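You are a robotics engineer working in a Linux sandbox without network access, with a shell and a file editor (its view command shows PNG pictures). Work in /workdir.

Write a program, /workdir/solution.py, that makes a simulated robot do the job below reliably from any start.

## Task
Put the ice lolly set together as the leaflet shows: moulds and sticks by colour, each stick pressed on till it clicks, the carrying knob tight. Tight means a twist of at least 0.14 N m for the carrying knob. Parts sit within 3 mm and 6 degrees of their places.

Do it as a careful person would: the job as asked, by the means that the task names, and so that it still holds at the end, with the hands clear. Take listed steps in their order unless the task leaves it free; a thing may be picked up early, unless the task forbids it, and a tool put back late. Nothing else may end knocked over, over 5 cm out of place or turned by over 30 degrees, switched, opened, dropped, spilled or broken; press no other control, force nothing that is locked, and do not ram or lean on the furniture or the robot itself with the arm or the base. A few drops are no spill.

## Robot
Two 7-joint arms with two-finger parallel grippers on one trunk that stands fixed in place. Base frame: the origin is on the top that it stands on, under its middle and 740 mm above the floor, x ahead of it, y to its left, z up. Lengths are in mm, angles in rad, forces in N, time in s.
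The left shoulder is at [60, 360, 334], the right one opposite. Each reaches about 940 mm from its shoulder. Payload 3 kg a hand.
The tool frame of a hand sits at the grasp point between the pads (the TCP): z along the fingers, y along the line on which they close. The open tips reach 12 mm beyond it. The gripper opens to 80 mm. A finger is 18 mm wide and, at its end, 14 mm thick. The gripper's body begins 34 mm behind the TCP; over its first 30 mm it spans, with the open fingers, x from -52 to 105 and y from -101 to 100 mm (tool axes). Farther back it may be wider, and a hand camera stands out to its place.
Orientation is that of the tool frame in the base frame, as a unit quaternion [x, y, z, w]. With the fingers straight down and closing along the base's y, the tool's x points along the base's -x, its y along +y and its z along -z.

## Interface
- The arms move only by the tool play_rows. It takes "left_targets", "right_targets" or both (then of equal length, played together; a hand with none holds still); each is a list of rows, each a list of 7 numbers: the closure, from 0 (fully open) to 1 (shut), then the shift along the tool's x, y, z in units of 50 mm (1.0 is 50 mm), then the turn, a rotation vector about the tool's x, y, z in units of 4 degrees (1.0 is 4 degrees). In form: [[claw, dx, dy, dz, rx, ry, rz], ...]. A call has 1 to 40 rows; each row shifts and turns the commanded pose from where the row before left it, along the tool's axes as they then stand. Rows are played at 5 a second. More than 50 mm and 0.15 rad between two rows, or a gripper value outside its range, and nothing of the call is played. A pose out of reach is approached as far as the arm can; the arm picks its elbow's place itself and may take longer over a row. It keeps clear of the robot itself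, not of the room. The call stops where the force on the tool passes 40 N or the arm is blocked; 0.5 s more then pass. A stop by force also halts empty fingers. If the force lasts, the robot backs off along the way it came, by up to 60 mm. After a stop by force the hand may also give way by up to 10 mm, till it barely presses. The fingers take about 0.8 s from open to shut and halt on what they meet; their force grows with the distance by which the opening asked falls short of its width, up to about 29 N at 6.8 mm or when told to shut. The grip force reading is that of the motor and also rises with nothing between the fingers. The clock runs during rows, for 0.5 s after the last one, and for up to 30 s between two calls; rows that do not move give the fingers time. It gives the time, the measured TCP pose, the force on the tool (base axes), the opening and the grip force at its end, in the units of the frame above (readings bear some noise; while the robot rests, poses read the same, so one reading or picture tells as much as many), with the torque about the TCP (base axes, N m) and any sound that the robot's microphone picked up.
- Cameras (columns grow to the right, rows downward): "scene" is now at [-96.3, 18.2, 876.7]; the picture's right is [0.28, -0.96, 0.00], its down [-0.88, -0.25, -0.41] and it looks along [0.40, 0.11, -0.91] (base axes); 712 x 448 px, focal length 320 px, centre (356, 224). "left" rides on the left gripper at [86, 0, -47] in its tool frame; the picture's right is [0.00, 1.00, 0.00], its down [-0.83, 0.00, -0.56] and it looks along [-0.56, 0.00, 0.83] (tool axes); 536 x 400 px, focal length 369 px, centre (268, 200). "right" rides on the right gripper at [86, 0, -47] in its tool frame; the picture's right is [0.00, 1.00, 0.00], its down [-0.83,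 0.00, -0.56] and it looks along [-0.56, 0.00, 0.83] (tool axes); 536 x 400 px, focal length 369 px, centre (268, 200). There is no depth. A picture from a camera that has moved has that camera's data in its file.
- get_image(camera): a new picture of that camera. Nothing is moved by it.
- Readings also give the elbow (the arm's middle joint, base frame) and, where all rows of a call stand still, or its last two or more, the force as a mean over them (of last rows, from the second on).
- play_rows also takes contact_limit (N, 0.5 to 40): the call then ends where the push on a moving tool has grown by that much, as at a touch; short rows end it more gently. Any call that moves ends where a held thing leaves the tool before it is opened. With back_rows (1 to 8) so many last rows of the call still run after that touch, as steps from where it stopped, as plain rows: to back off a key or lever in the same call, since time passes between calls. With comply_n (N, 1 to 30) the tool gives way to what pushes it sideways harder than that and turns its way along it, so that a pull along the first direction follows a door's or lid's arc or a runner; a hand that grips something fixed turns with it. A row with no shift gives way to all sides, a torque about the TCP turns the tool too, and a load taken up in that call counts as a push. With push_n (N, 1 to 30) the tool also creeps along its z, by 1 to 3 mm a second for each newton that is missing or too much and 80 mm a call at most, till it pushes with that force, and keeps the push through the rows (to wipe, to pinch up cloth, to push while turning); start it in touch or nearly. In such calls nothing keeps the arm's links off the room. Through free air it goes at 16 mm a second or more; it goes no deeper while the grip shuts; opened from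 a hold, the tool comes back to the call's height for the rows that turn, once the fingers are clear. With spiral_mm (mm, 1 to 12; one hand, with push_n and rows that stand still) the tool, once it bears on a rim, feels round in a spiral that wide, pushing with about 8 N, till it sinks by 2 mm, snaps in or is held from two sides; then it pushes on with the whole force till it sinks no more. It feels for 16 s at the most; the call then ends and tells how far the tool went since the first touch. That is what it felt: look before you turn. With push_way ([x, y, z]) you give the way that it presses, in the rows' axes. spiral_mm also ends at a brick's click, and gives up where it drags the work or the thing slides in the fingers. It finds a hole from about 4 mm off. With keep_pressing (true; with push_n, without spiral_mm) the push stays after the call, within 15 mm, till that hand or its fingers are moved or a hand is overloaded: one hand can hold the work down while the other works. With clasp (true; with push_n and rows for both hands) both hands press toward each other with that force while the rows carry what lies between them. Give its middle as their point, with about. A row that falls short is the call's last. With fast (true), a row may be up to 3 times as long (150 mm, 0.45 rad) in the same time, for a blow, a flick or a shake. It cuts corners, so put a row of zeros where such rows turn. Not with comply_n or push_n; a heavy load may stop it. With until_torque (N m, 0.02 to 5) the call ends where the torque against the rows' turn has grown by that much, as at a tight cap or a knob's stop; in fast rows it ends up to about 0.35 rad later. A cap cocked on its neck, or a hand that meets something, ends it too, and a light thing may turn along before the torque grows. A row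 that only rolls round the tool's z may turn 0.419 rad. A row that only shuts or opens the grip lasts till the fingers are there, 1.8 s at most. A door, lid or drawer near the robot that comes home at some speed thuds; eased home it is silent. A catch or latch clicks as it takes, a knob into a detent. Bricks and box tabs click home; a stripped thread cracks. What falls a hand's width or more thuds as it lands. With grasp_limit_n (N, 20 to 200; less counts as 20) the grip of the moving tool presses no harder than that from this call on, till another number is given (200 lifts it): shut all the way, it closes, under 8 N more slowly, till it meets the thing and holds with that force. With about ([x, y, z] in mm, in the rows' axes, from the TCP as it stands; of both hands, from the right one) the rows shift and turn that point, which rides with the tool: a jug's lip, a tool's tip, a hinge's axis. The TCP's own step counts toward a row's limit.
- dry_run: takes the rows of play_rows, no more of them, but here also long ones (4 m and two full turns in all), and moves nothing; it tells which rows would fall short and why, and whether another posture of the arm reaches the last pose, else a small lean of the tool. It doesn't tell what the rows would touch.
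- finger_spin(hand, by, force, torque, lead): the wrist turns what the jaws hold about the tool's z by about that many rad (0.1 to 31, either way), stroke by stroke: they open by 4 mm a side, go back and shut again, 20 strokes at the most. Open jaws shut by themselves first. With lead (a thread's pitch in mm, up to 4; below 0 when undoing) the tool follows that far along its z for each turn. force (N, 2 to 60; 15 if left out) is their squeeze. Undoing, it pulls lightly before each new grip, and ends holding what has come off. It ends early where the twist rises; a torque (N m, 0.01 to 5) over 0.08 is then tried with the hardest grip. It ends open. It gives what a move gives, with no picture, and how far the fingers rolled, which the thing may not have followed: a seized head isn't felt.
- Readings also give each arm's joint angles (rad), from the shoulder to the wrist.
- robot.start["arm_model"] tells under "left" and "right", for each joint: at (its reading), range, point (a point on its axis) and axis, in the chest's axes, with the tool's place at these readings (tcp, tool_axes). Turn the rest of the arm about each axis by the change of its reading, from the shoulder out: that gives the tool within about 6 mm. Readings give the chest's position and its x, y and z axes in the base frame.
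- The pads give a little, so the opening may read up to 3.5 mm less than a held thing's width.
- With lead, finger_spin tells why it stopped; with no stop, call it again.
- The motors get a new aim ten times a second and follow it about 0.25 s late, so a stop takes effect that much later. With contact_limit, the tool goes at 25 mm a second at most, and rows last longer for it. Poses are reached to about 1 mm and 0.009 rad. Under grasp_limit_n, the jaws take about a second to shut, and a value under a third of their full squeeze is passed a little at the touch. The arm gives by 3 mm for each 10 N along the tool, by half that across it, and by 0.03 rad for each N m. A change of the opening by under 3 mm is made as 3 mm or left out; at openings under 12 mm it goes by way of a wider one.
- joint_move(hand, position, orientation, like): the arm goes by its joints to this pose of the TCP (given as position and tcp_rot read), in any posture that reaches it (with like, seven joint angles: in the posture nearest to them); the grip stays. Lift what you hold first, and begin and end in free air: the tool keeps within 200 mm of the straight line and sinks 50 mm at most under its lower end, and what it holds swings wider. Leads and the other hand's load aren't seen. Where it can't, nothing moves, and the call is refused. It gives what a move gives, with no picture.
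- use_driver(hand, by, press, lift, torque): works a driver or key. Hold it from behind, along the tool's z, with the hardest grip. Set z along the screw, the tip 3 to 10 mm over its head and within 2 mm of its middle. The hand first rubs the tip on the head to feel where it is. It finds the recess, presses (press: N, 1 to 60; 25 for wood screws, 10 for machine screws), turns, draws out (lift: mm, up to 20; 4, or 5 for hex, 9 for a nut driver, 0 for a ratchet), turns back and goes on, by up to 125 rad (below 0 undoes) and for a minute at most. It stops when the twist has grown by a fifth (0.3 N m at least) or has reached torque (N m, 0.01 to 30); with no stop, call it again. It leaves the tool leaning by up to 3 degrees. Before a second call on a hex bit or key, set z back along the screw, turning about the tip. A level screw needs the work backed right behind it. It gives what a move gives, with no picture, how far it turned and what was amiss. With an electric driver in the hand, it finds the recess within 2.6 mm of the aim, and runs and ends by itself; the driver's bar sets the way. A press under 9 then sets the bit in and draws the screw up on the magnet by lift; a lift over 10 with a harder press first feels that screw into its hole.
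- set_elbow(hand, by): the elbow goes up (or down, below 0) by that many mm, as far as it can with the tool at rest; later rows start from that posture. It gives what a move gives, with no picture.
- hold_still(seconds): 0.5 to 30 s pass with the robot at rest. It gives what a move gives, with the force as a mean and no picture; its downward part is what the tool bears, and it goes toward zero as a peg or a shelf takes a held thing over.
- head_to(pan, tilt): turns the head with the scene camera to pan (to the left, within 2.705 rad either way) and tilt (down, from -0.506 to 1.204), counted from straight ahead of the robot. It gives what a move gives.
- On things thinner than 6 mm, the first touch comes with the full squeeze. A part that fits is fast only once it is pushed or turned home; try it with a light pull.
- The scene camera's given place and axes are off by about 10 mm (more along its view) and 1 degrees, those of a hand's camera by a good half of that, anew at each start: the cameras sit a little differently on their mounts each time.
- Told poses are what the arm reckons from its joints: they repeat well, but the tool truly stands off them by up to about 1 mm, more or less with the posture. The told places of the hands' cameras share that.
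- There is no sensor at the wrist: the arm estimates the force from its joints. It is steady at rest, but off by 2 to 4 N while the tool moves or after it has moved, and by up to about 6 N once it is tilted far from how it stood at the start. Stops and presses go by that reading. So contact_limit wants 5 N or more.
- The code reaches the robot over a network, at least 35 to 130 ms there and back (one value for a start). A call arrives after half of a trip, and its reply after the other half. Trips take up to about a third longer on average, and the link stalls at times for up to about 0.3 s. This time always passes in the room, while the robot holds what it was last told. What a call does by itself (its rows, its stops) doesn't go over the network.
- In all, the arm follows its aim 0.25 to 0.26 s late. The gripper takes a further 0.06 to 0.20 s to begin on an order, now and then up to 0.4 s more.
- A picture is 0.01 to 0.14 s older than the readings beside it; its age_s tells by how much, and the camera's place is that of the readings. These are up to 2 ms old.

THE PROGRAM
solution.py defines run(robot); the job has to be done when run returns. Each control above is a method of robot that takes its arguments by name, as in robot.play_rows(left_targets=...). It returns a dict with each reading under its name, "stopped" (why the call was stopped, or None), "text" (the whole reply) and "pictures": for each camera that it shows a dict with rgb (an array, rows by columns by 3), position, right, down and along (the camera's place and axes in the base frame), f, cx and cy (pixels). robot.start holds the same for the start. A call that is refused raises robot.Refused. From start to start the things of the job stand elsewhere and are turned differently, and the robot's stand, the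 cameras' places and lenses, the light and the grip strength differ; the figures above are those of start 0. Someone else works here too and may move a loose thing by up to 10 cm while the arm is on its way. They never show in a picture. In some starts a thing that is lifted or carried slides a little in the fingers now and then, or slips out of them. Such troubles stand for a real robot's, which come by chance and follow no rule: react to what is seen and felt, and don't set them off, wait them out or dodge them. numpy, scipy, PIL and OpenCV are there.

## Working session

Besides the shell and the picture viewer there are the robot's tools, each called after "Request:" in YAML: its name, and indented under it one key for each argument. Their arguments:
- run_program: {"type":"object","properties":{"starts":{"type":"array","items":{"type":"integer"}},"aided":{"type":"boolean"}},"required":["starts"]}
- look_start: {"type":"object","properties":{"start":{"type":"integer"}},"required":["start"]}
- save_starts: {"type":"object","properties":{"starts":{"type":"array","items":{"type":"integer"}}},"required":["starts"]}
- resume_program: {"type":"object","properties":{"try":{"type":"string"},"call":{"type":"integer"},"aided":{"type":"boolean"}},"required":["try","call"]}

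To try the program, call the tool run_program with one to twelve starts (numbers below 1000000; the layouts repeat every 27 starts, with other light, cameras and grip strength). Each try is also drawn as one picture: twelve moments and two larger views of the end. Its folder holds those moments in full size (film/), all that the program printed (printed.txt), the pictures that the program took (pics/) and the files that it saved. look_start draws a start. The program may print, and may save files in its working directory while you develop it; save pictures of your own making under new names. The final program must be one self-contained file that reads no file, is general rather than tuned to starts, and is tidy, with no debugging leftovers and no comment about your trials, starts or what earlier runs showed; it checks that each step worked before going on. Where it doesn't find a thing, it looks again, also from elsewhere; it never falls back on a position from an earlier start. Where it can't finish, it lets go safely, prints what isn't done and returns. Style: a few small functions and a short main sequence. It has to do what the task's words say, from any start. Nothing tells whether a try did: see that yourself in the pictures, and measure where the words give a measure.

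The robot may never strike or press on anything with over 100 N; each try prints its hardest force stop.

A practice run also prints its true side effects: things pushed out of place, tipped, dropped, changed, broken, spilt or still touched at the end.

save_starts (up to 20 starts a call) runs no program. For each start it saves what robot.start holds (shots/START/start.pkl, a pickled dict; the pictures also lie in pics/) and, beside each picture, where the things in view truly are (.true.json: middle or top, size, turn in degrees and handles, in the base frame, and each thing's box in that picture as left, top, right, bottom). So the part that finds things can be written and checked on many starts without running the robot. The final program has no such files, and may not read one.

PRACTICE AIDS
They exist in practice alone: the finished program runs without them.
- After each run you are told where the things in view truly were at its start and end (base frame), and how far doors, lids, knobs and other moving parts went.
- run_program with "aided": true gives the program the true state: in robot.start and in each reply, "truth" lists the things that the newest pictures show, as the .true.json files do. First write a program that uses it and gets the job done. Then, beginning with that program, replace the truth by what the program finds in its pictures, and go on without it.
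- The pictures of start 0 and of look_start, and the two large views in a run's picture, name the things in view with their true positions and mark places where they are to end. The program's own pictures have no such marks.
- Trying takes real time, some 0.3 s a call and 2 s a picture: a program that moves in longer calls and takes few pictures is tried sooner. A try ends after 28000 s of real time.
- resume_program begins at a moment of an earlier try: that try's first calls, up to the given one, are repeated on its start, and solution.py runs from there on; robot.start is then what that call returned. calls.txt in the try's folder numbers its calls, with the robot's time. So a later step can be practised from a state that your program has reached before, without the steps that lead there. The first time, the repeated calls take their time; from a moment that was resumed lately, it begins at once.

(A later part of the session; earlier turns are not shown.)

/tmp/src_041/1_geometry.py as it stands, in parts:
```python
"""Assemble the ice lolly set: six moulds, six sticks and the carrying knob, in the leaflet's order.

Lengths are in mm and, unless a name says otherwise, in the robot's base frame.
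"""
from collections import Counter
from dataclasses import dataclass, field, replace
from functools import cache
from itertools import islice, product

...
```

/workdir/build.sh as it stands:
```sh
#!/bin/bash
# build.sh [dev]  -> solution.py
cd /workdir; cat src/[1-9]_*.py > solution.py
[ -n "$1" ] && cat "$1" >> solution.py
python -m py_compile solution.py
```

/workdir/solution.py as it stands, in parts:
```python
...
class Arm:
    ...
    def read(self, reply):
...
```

```bash
cd /workdir && sed -n 1130,1719p solution.py
```

```text
    volume = Volume(views, 8)
    find_leaflet(table, volume)
    table.stand = find_stand(volume, table.fitted)
    views = views + look_around(arm, table.stand.foot + UP * 35, 210, 3)
    table.stand, edges = refine(table.stand, views, (6, 6, 0, 0, 0, 4), [table.leaflet],
                                camera_spread=(5, 5, 5, 0.6, 0.6, 0.6), reaches=(36, 14, 7, 3, 3))
    if edges < 0.5:
        arm.camera = Camera()
        raise Setback(f"the {arm.side} camera does not show the stand clearly")
    arm.camera.calibrated = True
    return views


def find_pin(table, holder):
    """The mould holder's pin for the knob: on the side away from the moulds, or on the same side as before."""
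    pins = [Round("pin", "wood", holder.foot + turn(UP, holder.yaw + yaw) @ EX * 75) for yaw in range(0, 360, 90)]
    if table.pin_offset is None:
        moulds = [part for part in table.loose.values() if part.kind == "mould"]
        table.pin_offset = max(pins, key=lambda pin: sum(norm(pin.foot - m.foot) for m in moulds)).foot - holder.foot
    return min(pins, key=lambda pin: norm(pin.foot - holder.foot - table.pin_offset))


def take_stock(arms, table, views, least):
    """Find everything that is on the table in these pictures; returns the parts that score less than `least`."""
    volume = Volume(views, 8)
    find_leaflet(table, volume)
    table.stand = refine(find_stand(volume, table.fitted), views, (5, 5, 0, 0, 0, 4), [table.leaflet],
                         reaches=(20, 7, 3))[0]
    table.holders = [find_block(kind, volume, table.stand.pieces()) for kind in ("mould holder", "stick holder")]
    table.loose = {}
    wanted = [key for key in STEPS if key not in table.fitted + tuple(arm.held.key for arm in arms if arm.held)]
    found = find_parts(wanted, views, table.things(), least)
    for key in wanted[:1]:
        seated = match(table.stand.seat(*key), views, table.things(), (2, 2, 6, 5, 5, 0))
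        if seated[0] > max(found.get(key, [0])[0], 0.33):
            found[key] = seated
    table.loose = {key: part for key, (_, part) in found.items()}
    table.holders.append(find_pin(table, table.holders[0]))
    return [key for key in wanted if key not in table.loose]


def survey(arms, table):
    """Look over the whole table with both hands, and from further places if a part is missing."""
    if not table.leaflet:
        for arm in arms:
            arm.line(np.append(arm.position[:2], 470), step=40)
    views = []
    for arm in arms:
        seen = overview(arm, OVERVIEW)
        views += seen if arm.camera.calibrated else calibrate(arm, table, seen)
    if take_stock(arms, table, views, 0.3):
        views += look_around(arms[-1], table.stand.foot + UP * 60, 230, 2)
        views += [view for arm in arms[::-1] for view in overview(arm, WIDER_OVERVIEW)]
        take_stock(arms, table, views, 0.15)


def grounded(part):
    """A part that lies just about on the table or on a holder, put exactly there."""
    tilt = angle(part.axis, UP)
    error = min((part.foot[2] + lowest(part.kind, tilt) - floor for floor in FLOORS), key=abs)
    return replace(part, foot=part.foot - UP * error) if tilt > 45 and abs(error) < 3.5 else part


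def see_again(table, key, views, spread):
    """Bring a loose part's place up to date; it has to be about where it was."""
    known, around = table.loose[key], table.things(but=key)
    score, part = match(known, views, around, spread, (24, 9, 3))
    shift = (part.middle - known.middle) * [1, 1, 0]
    if norm(shift) > 5:
        score, part = match(known.moved(np.eye(3), shift), views, around, spread, (24, 9, 3))
    if angle(part.axis, UP) < 5:
        upright = replace(part, foot=part.middle - UP * norm(part.middle - part.foot), axis=UP)
        plumb_score, upright = match(upright, views, around, (*spread[:3], 0, 0, 0), (9, 3))
        score, part = (plumb_score, upright) if plumb_score > score - 0.04 else (score, part)
    if score < 0.28:
        raise Setback(f"the {part.name} is not where it was")
    table.loose[key] = grounded(part)
    return table.loose[key]


def inspect(arms, table, key):
    """Look at a loose part from two sides, and search all about there for how it lies."""
    known, around = table.loose[key], table.things(but=key)
    arm = min(arms, key=lambda arm: abs(norm((known.middle - SHOULDER[arm.side])[:2]) - 520))
    views = look_around(arm, known.middle, 200, 2)
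    fits = [match(known, views, around, (3, 3, 3, 6, 6, 6), (24, 9, 3))]
    if fits[0][0] < 0.5:
        fits.append(find_near(known, Volume(views, 4, table.leaflet), around))
    table.loose[key] = max(fits, key=lambda fit: fit[0])[1]
    see_again(table, key, views, (3, 3, 3, 6, 6, 6))


def see_stand(table, views, around=()):
    """Bring the stand's place up to date; it has to be about where it was."""
    stand, edges = refine(table.stand, views, (3, 3, 0.5, 0, 0, 2), around, reaches=(24, 8, 3))
    if edges < 0.38:
        raise Setback("the stand is not where it was")
    table.stand = replace(stand, foot=stand.foot * [1, 1, 0])
    return stand


def see_held(arm, view):
    """Bring the held part's place in the hand up to date; it may have slid, but that takes good evidence."""
    (score, part), (slid_score, slid) = (
        match(arm.load(), [view], arm.table.things(), spread, reaches, arm.measured[1])
        for spread, reaches in (((1, 0.4, 0.4, 0.7, 1.5, 0.7), (12, 7, 3)), ((4, 0.6, 5, 1, 8, 1), (40, 12, 3))))
    if slid_score > score + 0.06 + min(angle(part.axis, slid.axis) / 120, 0.1):
        score, part = slid_score, slid
    if score < 0.15:
        raise Setback(f"the {part.name} is not as it should be in the hand")
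    arm.hold(part)
    return part


# ---------------------------------------------------------------- planning how to hold a part

# Heights above a part's foot at which it is held: to be put in, to be handed over, or only to be laid elsewhere.
UPPER_GRIP = {"mould": 66, "stick": 64, "knob": 75}
LOWER_GRIPS = {"mould": (16, 8), "stick": (17, 10, 23), "knob": (32, 22, 12, 42)}
SPARE_GRIPS = {"mould": (8, 16, 39, 60, 72), "stick": (6, 17, 44, 60, 72), "knob": (6, 22, 48, 70, 80)}
ROLLS = joint(2, np.radians(np.arange(0, 360, 10)))


@dataclass
class Grasp:
    """How to take a part: at which height, pitched by how much against its axis, how far toward the fingertips
    and with which opening; and, once it is planned, by which arm and from where."""
    cost: float
    height: float
    pitch: float
    depth: float
    opening: float
    arm: Arm = None
    hover: Goal = None

    def pose(self, part):
        """The tool's position and axes for the part as it now lies."""
        axes = frame(-part.axis, self.hover.axes @ turn(EY, -self.pitch) @ EX) @ turn(EY, self.pitch)
        return part.at(self.height) - self.depth * axes[:, 2], axes

    def in_hand(self, part):
        """The part in the tool's frame, held this way."""
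        axis = turn(EY, -self.pitch) @ -UP
        return replace(part, foot=self.depth * UP - self.height * axis, axis=axis)


def width_at(kind, height):
    return 2 * max(radius for low, high, radius in DRUMS[kind] if low <= height <= high)


def grip_height(held):
    return held.polar(np.zeros(3))[0]


def ways_to_hold(part, choices):
    """Grasps for these (cost, height, pitch) that keep the hand off the rest of the part, the cheapest first."""
    ways = [Grasp(cost + shallow + snug, height, pitch, depth, width_at(part.kind, height) + spare)
            for (cost, height, pitch), (depth, shallow), (spare, snug)
            in product(choices, {0: 0, 4: 1, 7: 1.75, 10: 14}.items(), {18: 0.3, 10: 0.6, 6: 12}.items())]
    return (way for way in sorted(ways, key=lambda way: way.cost)
            if room(hand_balls(way.opening), way.in_hand(part)) > 0.5)


def approaches(arm, positions, axes, backs, opening, things, rivals, worth=np.inf):
    """Goals from which the tool can go straight, by `-backs`, to those of these poses that are free."""
    hands = [carried(hand_balls(opening), positions + share * backs, axes) for share in (0, 0.15, 0.3, 0.6, 1)]
    rooms = np.min([clearance(hand, things) for hand in hands], 0)
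    costs = 4 / np.maximum(rooms, 0.1) + 1 + axes[:, 2, 2]
    for i in np.flatnonzero((rooms > 1) & (costs < worth)):
        apart = min(separation(hands[0][i], rivals), separation(hands[-1][i], rivals))
        there = arm.best_posture(positions[i], axes[i], things, rivals) if apart > 1 else None
        above = arm.follow(there.posture, positions[i] + backs[i], axes[i]) if there else None
        if above is None:
            continue
        links_apart = separation(forward(arm.side, above)[2][4:], rivals)
        if links_apart > 20:
            crowding = 12 / apart + max(40 - links_apart, 0) / 4
            effort = max(there.cost, strain(above)) + 0.15 * abs(above - arm.posture).max()
            yield Goal(costs[i] + crowding + effort, positions[i] + backs[i], axes[i], above)


def cheapest(options):
    return min(options, key=lambda option: option.cost, default=None)


def plan_grasp(arm, part, way, rivals, worth=np.inf):
    """The easiest free Grasp of a part by this arm in this way, or None."""
    axes = frame(-part.axis) @ ROLLS @ turn(EY, way.pitch)
    axes = axes[(axes[:, 2, 2] < -0.5) | (part.foot[2] > 150)]
    hover = len(axes) and cheapest(approaches(
        arm, part.at(way.height) - way.depth * axes[:, :, 2], axes, -HOVER * axes[:, :, 2], way.opening,
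        arm.table.things(but=part.key), rivals, worth - way.cost))
    return replace(way, cost=way.cost + hover.cost, arm=arm, hover=hover) if hover else None


def plan_placing(arm, held):
    """The easiest Goal above the part's seat from which this arm can lower it in, or None."""
    if grip_height(held) < 56 or held.axis[0] > 0.6:
        return None  # the fingers would be in the way, or the camera would see the part only end on
    seat, axes = arm.table.stand.seat(*held.key), ROLLS @ frame(held.axis).T
    return cheapest(approaches(
        arm, seat.foot - axes @ held.foot, axes, np.tile(UP * (150 - seat.foot[2]), (len(axes), 1)),
        width_at(held.kind, UPPER_GRIP[held.kind]) + 14, arm.table.things(but=held.key), arm.rivals(PARKED)))


def choose_grasp(arms, part, choices):
    """The best Grasp: to put the part in, else to hand it over, else just to lay it down elsewhere; or None."""
    best, placings = None, {}
    for way, arm in ((way, arm) for way in ways_to_hold(part, choices) for arm in arms):
        if best and best.cost < way.cost + 1.5:
            break
        grasp = plan_grasp(arm, part, way, arm.rivals(PARKED), best.cost if best else np.inf)
        if grasp:
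            grasp.cost += 2 * arm.table.misses[part.key, arm.side, way.height, way.pitch]
        if grasp and way.height == UPPER_GRIP[part.kind]:
            if (arm, way.pitch) not in placings:
                placings[arm, way.pitch] = plan_placing(arm, way.in_hand(part))
            placing = placings[arm, way.pitch]
            grasp.cost += placing.cost if placing else 14
        best = cheapest(filter(None, (best, grasp)))
    return best


def any_way(kind):
    """All (cost, height, pitch) to pick a part up by."""
    choices = []
    for pitch in range(-135, 136, 15):
        hides_foot = (pitch > 0) * (3 if kind == "stick" else 1)
        choices.append((abs(pitch) / 12 + hides_foot, UPPER_GRIP[kind], pitch))
    for (rank, height), pitch in product(enumerate(LOWER_GRIPS[kind]), np.arange(-180, -44, 7.5)):
        bars_other_hand = not -166 < pitch < -50 - height / 2
        choices.append((6 + rank / 3 + abs(pitch + 100) / 60 + 12 * bars_other_hand, height, pitch))
    return choices + [(22, height, pitch) for height, pitch in product(SPARE_GRIPS[kind], range(-180, 180, 15))]


def plan_meeting(giver):
    """Where the giver holds the part out, as a Goal, and the Grasp with which the other hand takes it; or None."""
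    taker, held, things = giver.other, giver.held, giver.table.things()
    if grip_height(held) > max(LOWER_GRIPS[held.kind]) + 9:
        return None
    side, upper = (1 if taker.side == "left" else -1), UPPER_GRIP[held.kind]
    offers = []
    for x, rise, bearing, roll in product((330, 400), (20, 45, 70), (60, 90, 120), ROLLS[::3]):
        axes = turn(UP, side * bearing) @ turn(EY, 90 - rise) @ roll @ frame(held.axis).T
        position = np.array([x, 0, 390]) - axes @ held.at(upper)
        if axes[2, 2] < 0.1 and clearance(carried(giver.tool_balls(), position, axes), things) > 30:
            goal = giver.best_posture(position, axes, things, giver.rivals(PARKED))
            offers += [replace(goal, cost=goal.cost + abs(rise - 50) / 40)] if goal else []
    meetings = []
    for offer in sorted(offers, key=lambda goal: goal.cost)[:12]:
        rivals = np.vstack([TRUNK, forward(giver.side, offer.posture)[2],
                            carried(hand_balls(giver.gap)[len(finger_balls(0)):], offer.position, offer.axes)])
        way = Grasp(offer.cost, upper, 0, 0, width_at(held.kind, upper) + 18)
        grasp = plan_grasp(taker, held.moved(offer.axes, offer.position), way, rivals)
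        meetings += [(offer, grasp)] if grasp else []
    return min(meetings, key=lambda meeting: meeting[1].cost, default=None)


def hand_room(opening, positions, axes, things):
    """The room that a hand has at each of these poses, from the things and from the robot's trunk."""
    hands = carried(hand_balls(opening), positions, axes)
    return np.minimum(clearance(hands, things), separation(hands, TRUNK) - 9)


def ways_out(part, table):
    """(bearing, shift) by which a part can slide unhindered; first those to where a hand has most room over it."""
    things, balls, ways = table.things(but=part.key), part_balls(part) + [0, 0, 2, 0], []
    for bearing, length in product(range(0, 360, 15), (35, 70, 110)):
        shift = turn(UP, bearing) @ EX * length
        path = carried(balls, np.linspace(shift / 4, shift, 8), np.eye(3))
        if table.is_well_on(part.middle + shift) and clearance(path, things).min() > -2:
            rooms = hand_room(60, part.middle + shift + 14 * UP, ROLLS[::3] @ DOWN, things)
            ways.append((length / 25 - rooms.clip(max=12).mean() + 4 * table.misses[part.key, bearing], bearing, shift))
    return [way[1:] for way in sorted(ways, key=lambda way: way[0])]


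def plan_push(arms, part, shift, play, random):
    """An arm, and a Goal from which its shut fingers can go down behind a part and push it so far; or None.

    On their way down the fingers pass the part with this much play; below 0 they graze it.
    """
    things, fingers, count = arms[0].table.things(but=part.key), finger_balls(SHUT), 900
    headings, bearings = random.uniform(0, 2 * np.pi, (2, count))
    axes = joint(2, bearings) @ joint(1, random.uniform(0, 0.9, count)) @ joint(2, headings) @ DOWN
    starts = part.at(random.uniform(6, 72, (count, 1))) + UP * random.uniform(-4, 6, (count, 1)) - 10 * axes[:, :, 2]
    for _ in range(25):
        rooms = [room(carried(fingers, starts - back * axes[:, :, 2], axes), part) for back in (0, 20)]
        starts -= 3 * np.outer(np.min(rooms, 0) < play, unit(shift))
    for share in (0, 1, 0.3, 0.6):
        free = hand_room(SHUT, starts + share * shift, axes, things) > 1
        starts, axes = starts[free], axes[free]
    for arm in arms:
        goals = approaches(arm, starts, axes, -HOVER * axes[:, :, 2], SHUT, things, arm.rivals(PARKED))
        for goal in sorted(goals, key=lambda goal: goal.cost + (goal.position + HOVER * goal.axes[:, 2])[2] / 4):
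            if arm.follow(goal.posture, goal.position + HOVER * goal.axes[:, 2] + shift, goal.axes) is not None:
                return arm, goal
    return None


# ---------------------------------------------------------------- the steps of the job

# For each kind, the height of its foot where it meets the rim of its seat, where it comes to rest unforced,
# and below which it is surely in.
RIM_HEIGHT = {"mould": 35, "stick": 87.5, "knob": 64}
REST_HEIGHT = {"mould": 12.3, "stick": 49, "knob": 58}
SUNK_HEIGHT = {"mould": 18.5, "stick": 53, "knob": 61}
TIGHT = 0.14  # N m
ATTEMPTS = 24


def is_started(part, table):
    """Whether a part stands in its own seat, though perhaps not all the way down."""
    off = part.foot - table.stand.seat(*part.key).foot
    return norm(off[:2]) < 4 and off[2] < 12 and angle(part.axis, UP) < 8


def close_on(grasp, part):
    """From the hover, put the fingers round the part and shut them."""
    arm = grasp.arm
    position, axes = grasp.pose(part)
    arm.line(position - 35 * axes[:, 2], axes)
    arm.feel(position, axes)
    if abs(arm.grip(SHUT) - width_at(part.kind, grasp.height)) > 4.5:
        arm.grip(grasp.opening)
        raise Setback(f"the fingers missed the {part.name}")
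    arm.hold(part)
    axis = unit(arm.held.axis * [1, 0, 1])
    arm.held = replace(part, foot=arm.held.at(grasp.height) * [1, 0, 1] - grasp.height * axis, axis=axis)
    arm.tries = 0


def push_out(arms, table, part):
    """Push a part that is hemmed in toward open table; tells whether there was a way to."""
    for play, (bearing, shift) in product((2, -4), ways_out(part, table)):
        push = plan_push(arms, part, shift, play, table.random)
        if push:
            arm, goal = push
            table.misses[part.key, bearing] += 1
            arm.other.park()
            arm.grip(SHUT)
            arm.travel(goal)
            arm.feel(goal.position + HOVER * goal.axes[:, 2], goal.axes)
            arm.line(arm.position + shift, goal.axes, step=6, contact_limit=20)
            arm.line(arm.position - HOVER * goal.axes[:, 2])
            return True
    return False


def take(arms, table, key, choices):
    """Grip a loose part; returns the arm that has it."""
    in_doubt = angle(table.loose[key].axis, UP) > 8 or any(miss[0] == key for miss in table.misses)
    if in_doubt:
        inspect(arms, table, key)
    part = table.loose[key]
    grasp = choose_grasp(arms, part, choices)
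    way = grasp and (key, grasp.arm.side, grasp.height, grasp.pitch)
    if (not grasp or table.misses[way] > 1) and not is_started(part, table) and push_out(arms, table, part):
        raise Setback(f"the {part.name} was pushed out to be taken anew")
    if not grasp:
        raise Setback(f"neither hand can get at the {part.name}")
    arm, spread = grasp.arm, (1.5, 1.5, 0.5, 2, 2, 2) if in_doubt else (2, 2, 1.2, 3, 3, 3)
    try:
        arm.other.park()
        arm.grip(grasp.opening)
        arm.travel(grasp.hover)
        close_on(grasp, see_again(table, key, [arm.look()], spread))
    except Setback:
        table.misses[way] += 1
        raise
    del table.loose[key]
    return arm


def hand_over(giver, offer, grasp):
    """Pass the part to the other hand, which takes it by its upper end; returns that arm."""
    taker = grasp.arm
    taker.park()
    giver.travel(offer)
    taker.grip(grasp.opening)
    taker.travel(grasp.hover)
    views = [taker.look(), giver.look(past_load=False)]
    score, part = match(giver.load(), views, [], (2, 2, 2, 5, 5, 5), (36, 12, 3))
    if score < 0.25:
        raise Setback(f"the {part.name} is not as it should be in the {giver.side} hand")
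    close_on(grasp, part)
    giver.let_go(giver.gap + 22)
    giver.park()
    return taker


def set_down(arm, table):
    """Lay the held part on the roomiest spot of the table that the arm can get at."""
    things, balls, axes = table.things(), arm.tool_balls(), ROLLS @ DOWN
    spots = np.array(list(product(range(270, 451, 30), range(-480, 481, 30), [0.0])))
    spots = spots[table.is_well_on(spots)]
    rooms = np.min([thing.distance(spots + 10 * UP) for thing in things], 0)
    arm.other.park()
    for spot in spots[np.argsort(norm(spots - arm.position) / 20 - np.minimum(rooms, 110))[:40]]:
        spot = np.tile(spot + UP * ((balls[:, 2] + balls[:, 3]).max() + 2), (len(axes), 1))
        goal = cheapest(approaches(arm, spot, axes, -HOVER * axes[:, :, 2], arm.gap + 20, things, arm.rivals()))
        if goal:
            arm.travel(goal)
            arm.line(spot[0] + 15 * UP)
            arm.line(spot[0] - 2 * UP, step=3, contact_limit=8)
            return arm.let_go(arm.gap + 20)
    raise Setback(f"there is no room to lay the {arm.held.name} down")


def aim(arm, table, height, stand_checked=False):
    """Look at the held part and the stand, and bring the part's foot over its seat at this height."""
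    view = arm.look(past_load=False)
    part = see_held(arm, view)
    try:
        stand = see_stand(table, [view], [part])
    except Setback:
        stand = table.stand
        if not stand_checked and len(view.outline(stand, [part])[0]) > 120:
            raise
    upright = Rotation.from_rotvec(np.cross(part.axis, UP)).as_matrix() @ arm.measured[1]
    arm.feel(stand.socket(part.colour) + UP * height - upright @ arm.held.foot, upright)


def press(arm, force, rows=8, **options):
    """Push the held part straight down; tells whether it has got well past the rim of its seat."""
    arm.play([np.zeros(6)] * rows, push_n=force, push_way=(-UP @ arm.axes).tolist(), **options)
    return arm.load().foot[2] < SUNK_HEIGHT[arm.held.kind]


def put_in(arm, table, goal):
    """Carry the held part to its seat and lower it in, feeling for the seat if it catches on the rim."""
    kind = arm.held.kind
    arm.other.park()
    arm.travel(goal)
    aim(arm, table, RIM_HEIGHT[kind] + 14)
    aim(arm, table, RIM_HEIGHT[kind] + 5, stand_checked=True)
    arm.line(arm.position - UP * (RIM_HEIGHT[kind] + 3 - REST_HEIGHT[kind]), step=5, contact_limit=9)
    if not press(arm, 8) and not press(arm, 9, spiral_mm=3):
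        raise Setback(f"the {arm.held.name} did not go in")


def click_on(arm, table):
    """Press the held stick on, harder and harder, till it clicks."""
    for force in (14, 20, 26):
        if arm.held.key not in table.done_up:
            press(arm, force)


def wrist_twist(arm):
    return arm.read(arm.robot.hold_still(seconds=0.6))[arm.side + "_wrist_torque"][2]


def last_turn(arm):
    """Turn the knob on in small steps, bearing down so that the stand stays put; returns the twist that it took."""
    position, axes, opening = arm.position, arm.axes, arm.gap
    arm.opening = opening
    arm.line(position, axes @ turn(UP, -20))
    arm.grip(SHUT)
    arm.play([np.zeros(6)] * 6, push_n=10, keep_pressing=True)
    slack = wrist_twist(arm)
    for _ in range(16):
        arm.play([[0, 0, 0, 0, 0, 0.75]] * 2, push_n=10, keep_pressing=True)
        wound = wrist_twist(arm)
        if wound - slack > 3 * TIGHT:
            break
    arm.grip(opening)
    released = wrist_twist(arm)
    arm.line(position, axes)
    return wound - max(slack, released)


def tighten(arm, table):
    """Screw the gripped knob down until it is measured to be tight, with room for the wrist's error."""
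    key, arm.held = arm.held.key, None
    for _ in range(7):
        reply = arm.read(arm.robot.finger_spin(hand=arm.side, by=14, force=15, torque=0.12, lead=1.25))
        arm.position, arm.axes = arm.measured
        if reply["stopped"] and last_turn(arm) > 2 * TIGHT:
            return table.done_up.add(key)


def check_seat(table, key, views):
    """Count a part as fitted if the pictures show it home in its seat, and as loose if it stands higher."""
    table.stand = replace(table.stand, fitted=tuple(other for other in table.fitted if other != key))
    seat = see_stand(table, views, [table.stand.seat(*key)]).seat(*key)
    score, part = match(seat, views, table.things(), (0.4, 0.4, 5, 0.8, 0.8, 0), (24, 9, 3))
    if score < 0.28:
        table.done_up.discard(key)
        raise Setback(f"the {part.name} is not in its place")
    proud = (part.foot - seat.foot)[2]
    if proud < 6.5 and key in table.done_up or proud < 3.8 and part.kind == "mould":
        table.stand = replace(table.stand, fitted=table.fitted + (key,))
    else:
        table.done_up.discard(key)
        table.loose[key] = part


def start_part(arms, table, key):
    """Fetch a part, unless it is in a hand already, and put it in its seat; returns the arm that holds it."""
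    arm = next((arm for arm in arms if arm.held), None)
    if not arm:
        arm = take(arms, table, key, any_way(key[0]))
        arm.line(arm.position + UP * 110)
    arm.tries += 1
    meeting = arm.tries < 3 and plan_meeting(arm)
    if meeting:
        arm = hand_over(arm, *meeting)
    goal = arm.tries < 3 and plan_placing(arm, arm.held)
    if not goal:
        set_down(arm, table)
        raise Setback(f"the {table.stand.seat(*key).name} was laid down to be taken anew")
    put_in(arm, table, goal)
    return arm


def advance(arms, table, key):
    """Take one part a stage further: from where it lies into its seat, or from there home."""
    if key not in table.loose and not any(arm.held for arm in arms):
        raise Setback(f"the {table.stand.seat(*key).name} is nowhere to be seen")
    kind, started = key[0], key in table.loose and is_started(table.loose[key], table)
    if not started:
        arm = start_part(arms, table, key)
    else:
        pitches = (0,) if kind == "knob" else (0, 15, -15, 30, -30)
        arm = take(arms, table, key, [(abs(pitch) / 12, UPPER_GRIP[kind], pitch) for pitch in pitches])
    if kind == "stick":
        click_on(arm, table)
    if started and kind == "knob":
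        tighten(arm, table)
    elif started:
        press(arm, 20)
        table.done_up.add(key)
    arm.let_go(width_at(kind, UPPER_GRIP[kind]) + 14)
    check_seat(table, key, [arm.look()])


def stand_back(arms):
    """Bring hands that are down among the things, or at each other, into free air."""
    for arm in sorted(arms, key=lambda arm: bool(arm.held)):
        if not arm.held and (arm.position[2] < 150 or norm(arm.position - arm.other.position) < 100):
            arm.let_go(min(arm.gap + 12, OPEN))
        elif arm.position[2] < 220:
            arm.line(arm.position + UP * 110)


def assemble(arms, table):
    """Do whatever is left of the job, in the leaflet's order, and look the finished set over."""
    stand_back(arms)
    survey(arms, table)
    for key in STEPS:
        for _ in range(4):
            if key not in table.fitted:
                advance(arms, table, key)
        if key not in table.fitted:
            raise Setback(f"the {table.stand.seat(*key).name} will not go home")
    arm = min(arms, key=lambda arm: arm.position[2])
    views = look_around(arm, table.stand.foot + UP * 90, 230, 3)
    for key in STEPS[6:]:
        check_seat(table, key, views)
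    if table.loose:
        raise Setback("not all parts are home")


def clear_away(arms, table):
    """Lay down what is still held and take both hands out of the way."""
    stand_back(arms)
    for arm in arms:
        if arm.held:
            set_down(arm, table)
    for arm in sorted(arms, key=lambda arm: arm.position[2]):
        arm.park()


def attempt(step, arms, table):
    """Run a step; tells whether it went through, and prints why if it did not."""
    try:
        step(arms, table)
    except (Setback, arms[0].robot.Refused) as setback:
        print(f"setback: {setback}")
        return False
    return True


def run(robot):
    table = Table()
    arms = left, right = Arm(robot, "left", table), Arm(robot, "right", table)
    left.other, right.other = right, left
    done = any(attempt(assemble, arms, table) for _ in range(ATTEMPTS))
    any(attempt(clear_away, arms, table) for _ in range(3))
    left_over = [" ".join(key[::-1]) for key in STEPS if key not in table.fitted]
    print("the set is put together" if done else f"not done: {', '.join(left_over) or 'the last look-over'}")
```

```bash
cd /workdir && python - <<'E'
p='src/1_geometry.py'
s=open(p).read()
old='''"""Assemble the ice lolly set: six moulds, six sticks and the carrying knob, in the leaflet's order.

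Lengths'''
new='''"""Assemble the ice lolly set: six moulds, six sticks and the carrying knob, in the leaflet's order.

The hand cameras survey the table; things are found by colour and placed exactly by laying their outlines on the
pictures' edges. Each part is gripped (and handed over if it lies the wrong way round), aimed at its seat by eye,
lowered in by feel and looked at again. Sticks are pressed till they click, the knob is turned till the wrist
measures it tight. After any setback the table is surveyed anew and the job goes on from where it stands.

Lengths'''
assert old in s
open(p,'w').write(s.replace(old,new))
E
./build.sh && head -12 solution.py && awk 'length>120' solution.py | wc -l && tail -5 solution.py && grep -n "open(\|pickle\|truth" solution.py; cp solution.py final_candidate_1.py
```

```text
"""Assemble the ice lolly set: six moulds, six sticks and the carrying knob, in the leaflet's order.

The hand cameras survey the table; things are found by colour and placed exactly by laying their outlines on the
pictures' edges. Each part is gripped (and handed over if it lies the wrong way round), aimed at its seat by eye,
lowered in by feel and looked at again. Sticks are pressed till they click, the knob is turned till the wrist
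measures it tight. After any setback the table is surveyed anew and the job goes on from where it stands.

Lengths are in mm and, unless a name says otherwise, in the robot's base frame.
"""
from collections import Counter
from dataclasses import dataclass, field, replace
from functools import cache
0
    left.other, right.other = right, left
    done = any(attempt(assemble, arms, table) for _ in range(ATTEMPTS))
    any(attempt(clear_away, arms, table) for _ in range(3))
    left_over = [" ".join(key[::-1]) for key in STEPS if key not in table.fitted]
    print("the set is put together" if done else f"not done: {', '.join(left_over) or 'the last look-over'}")
```

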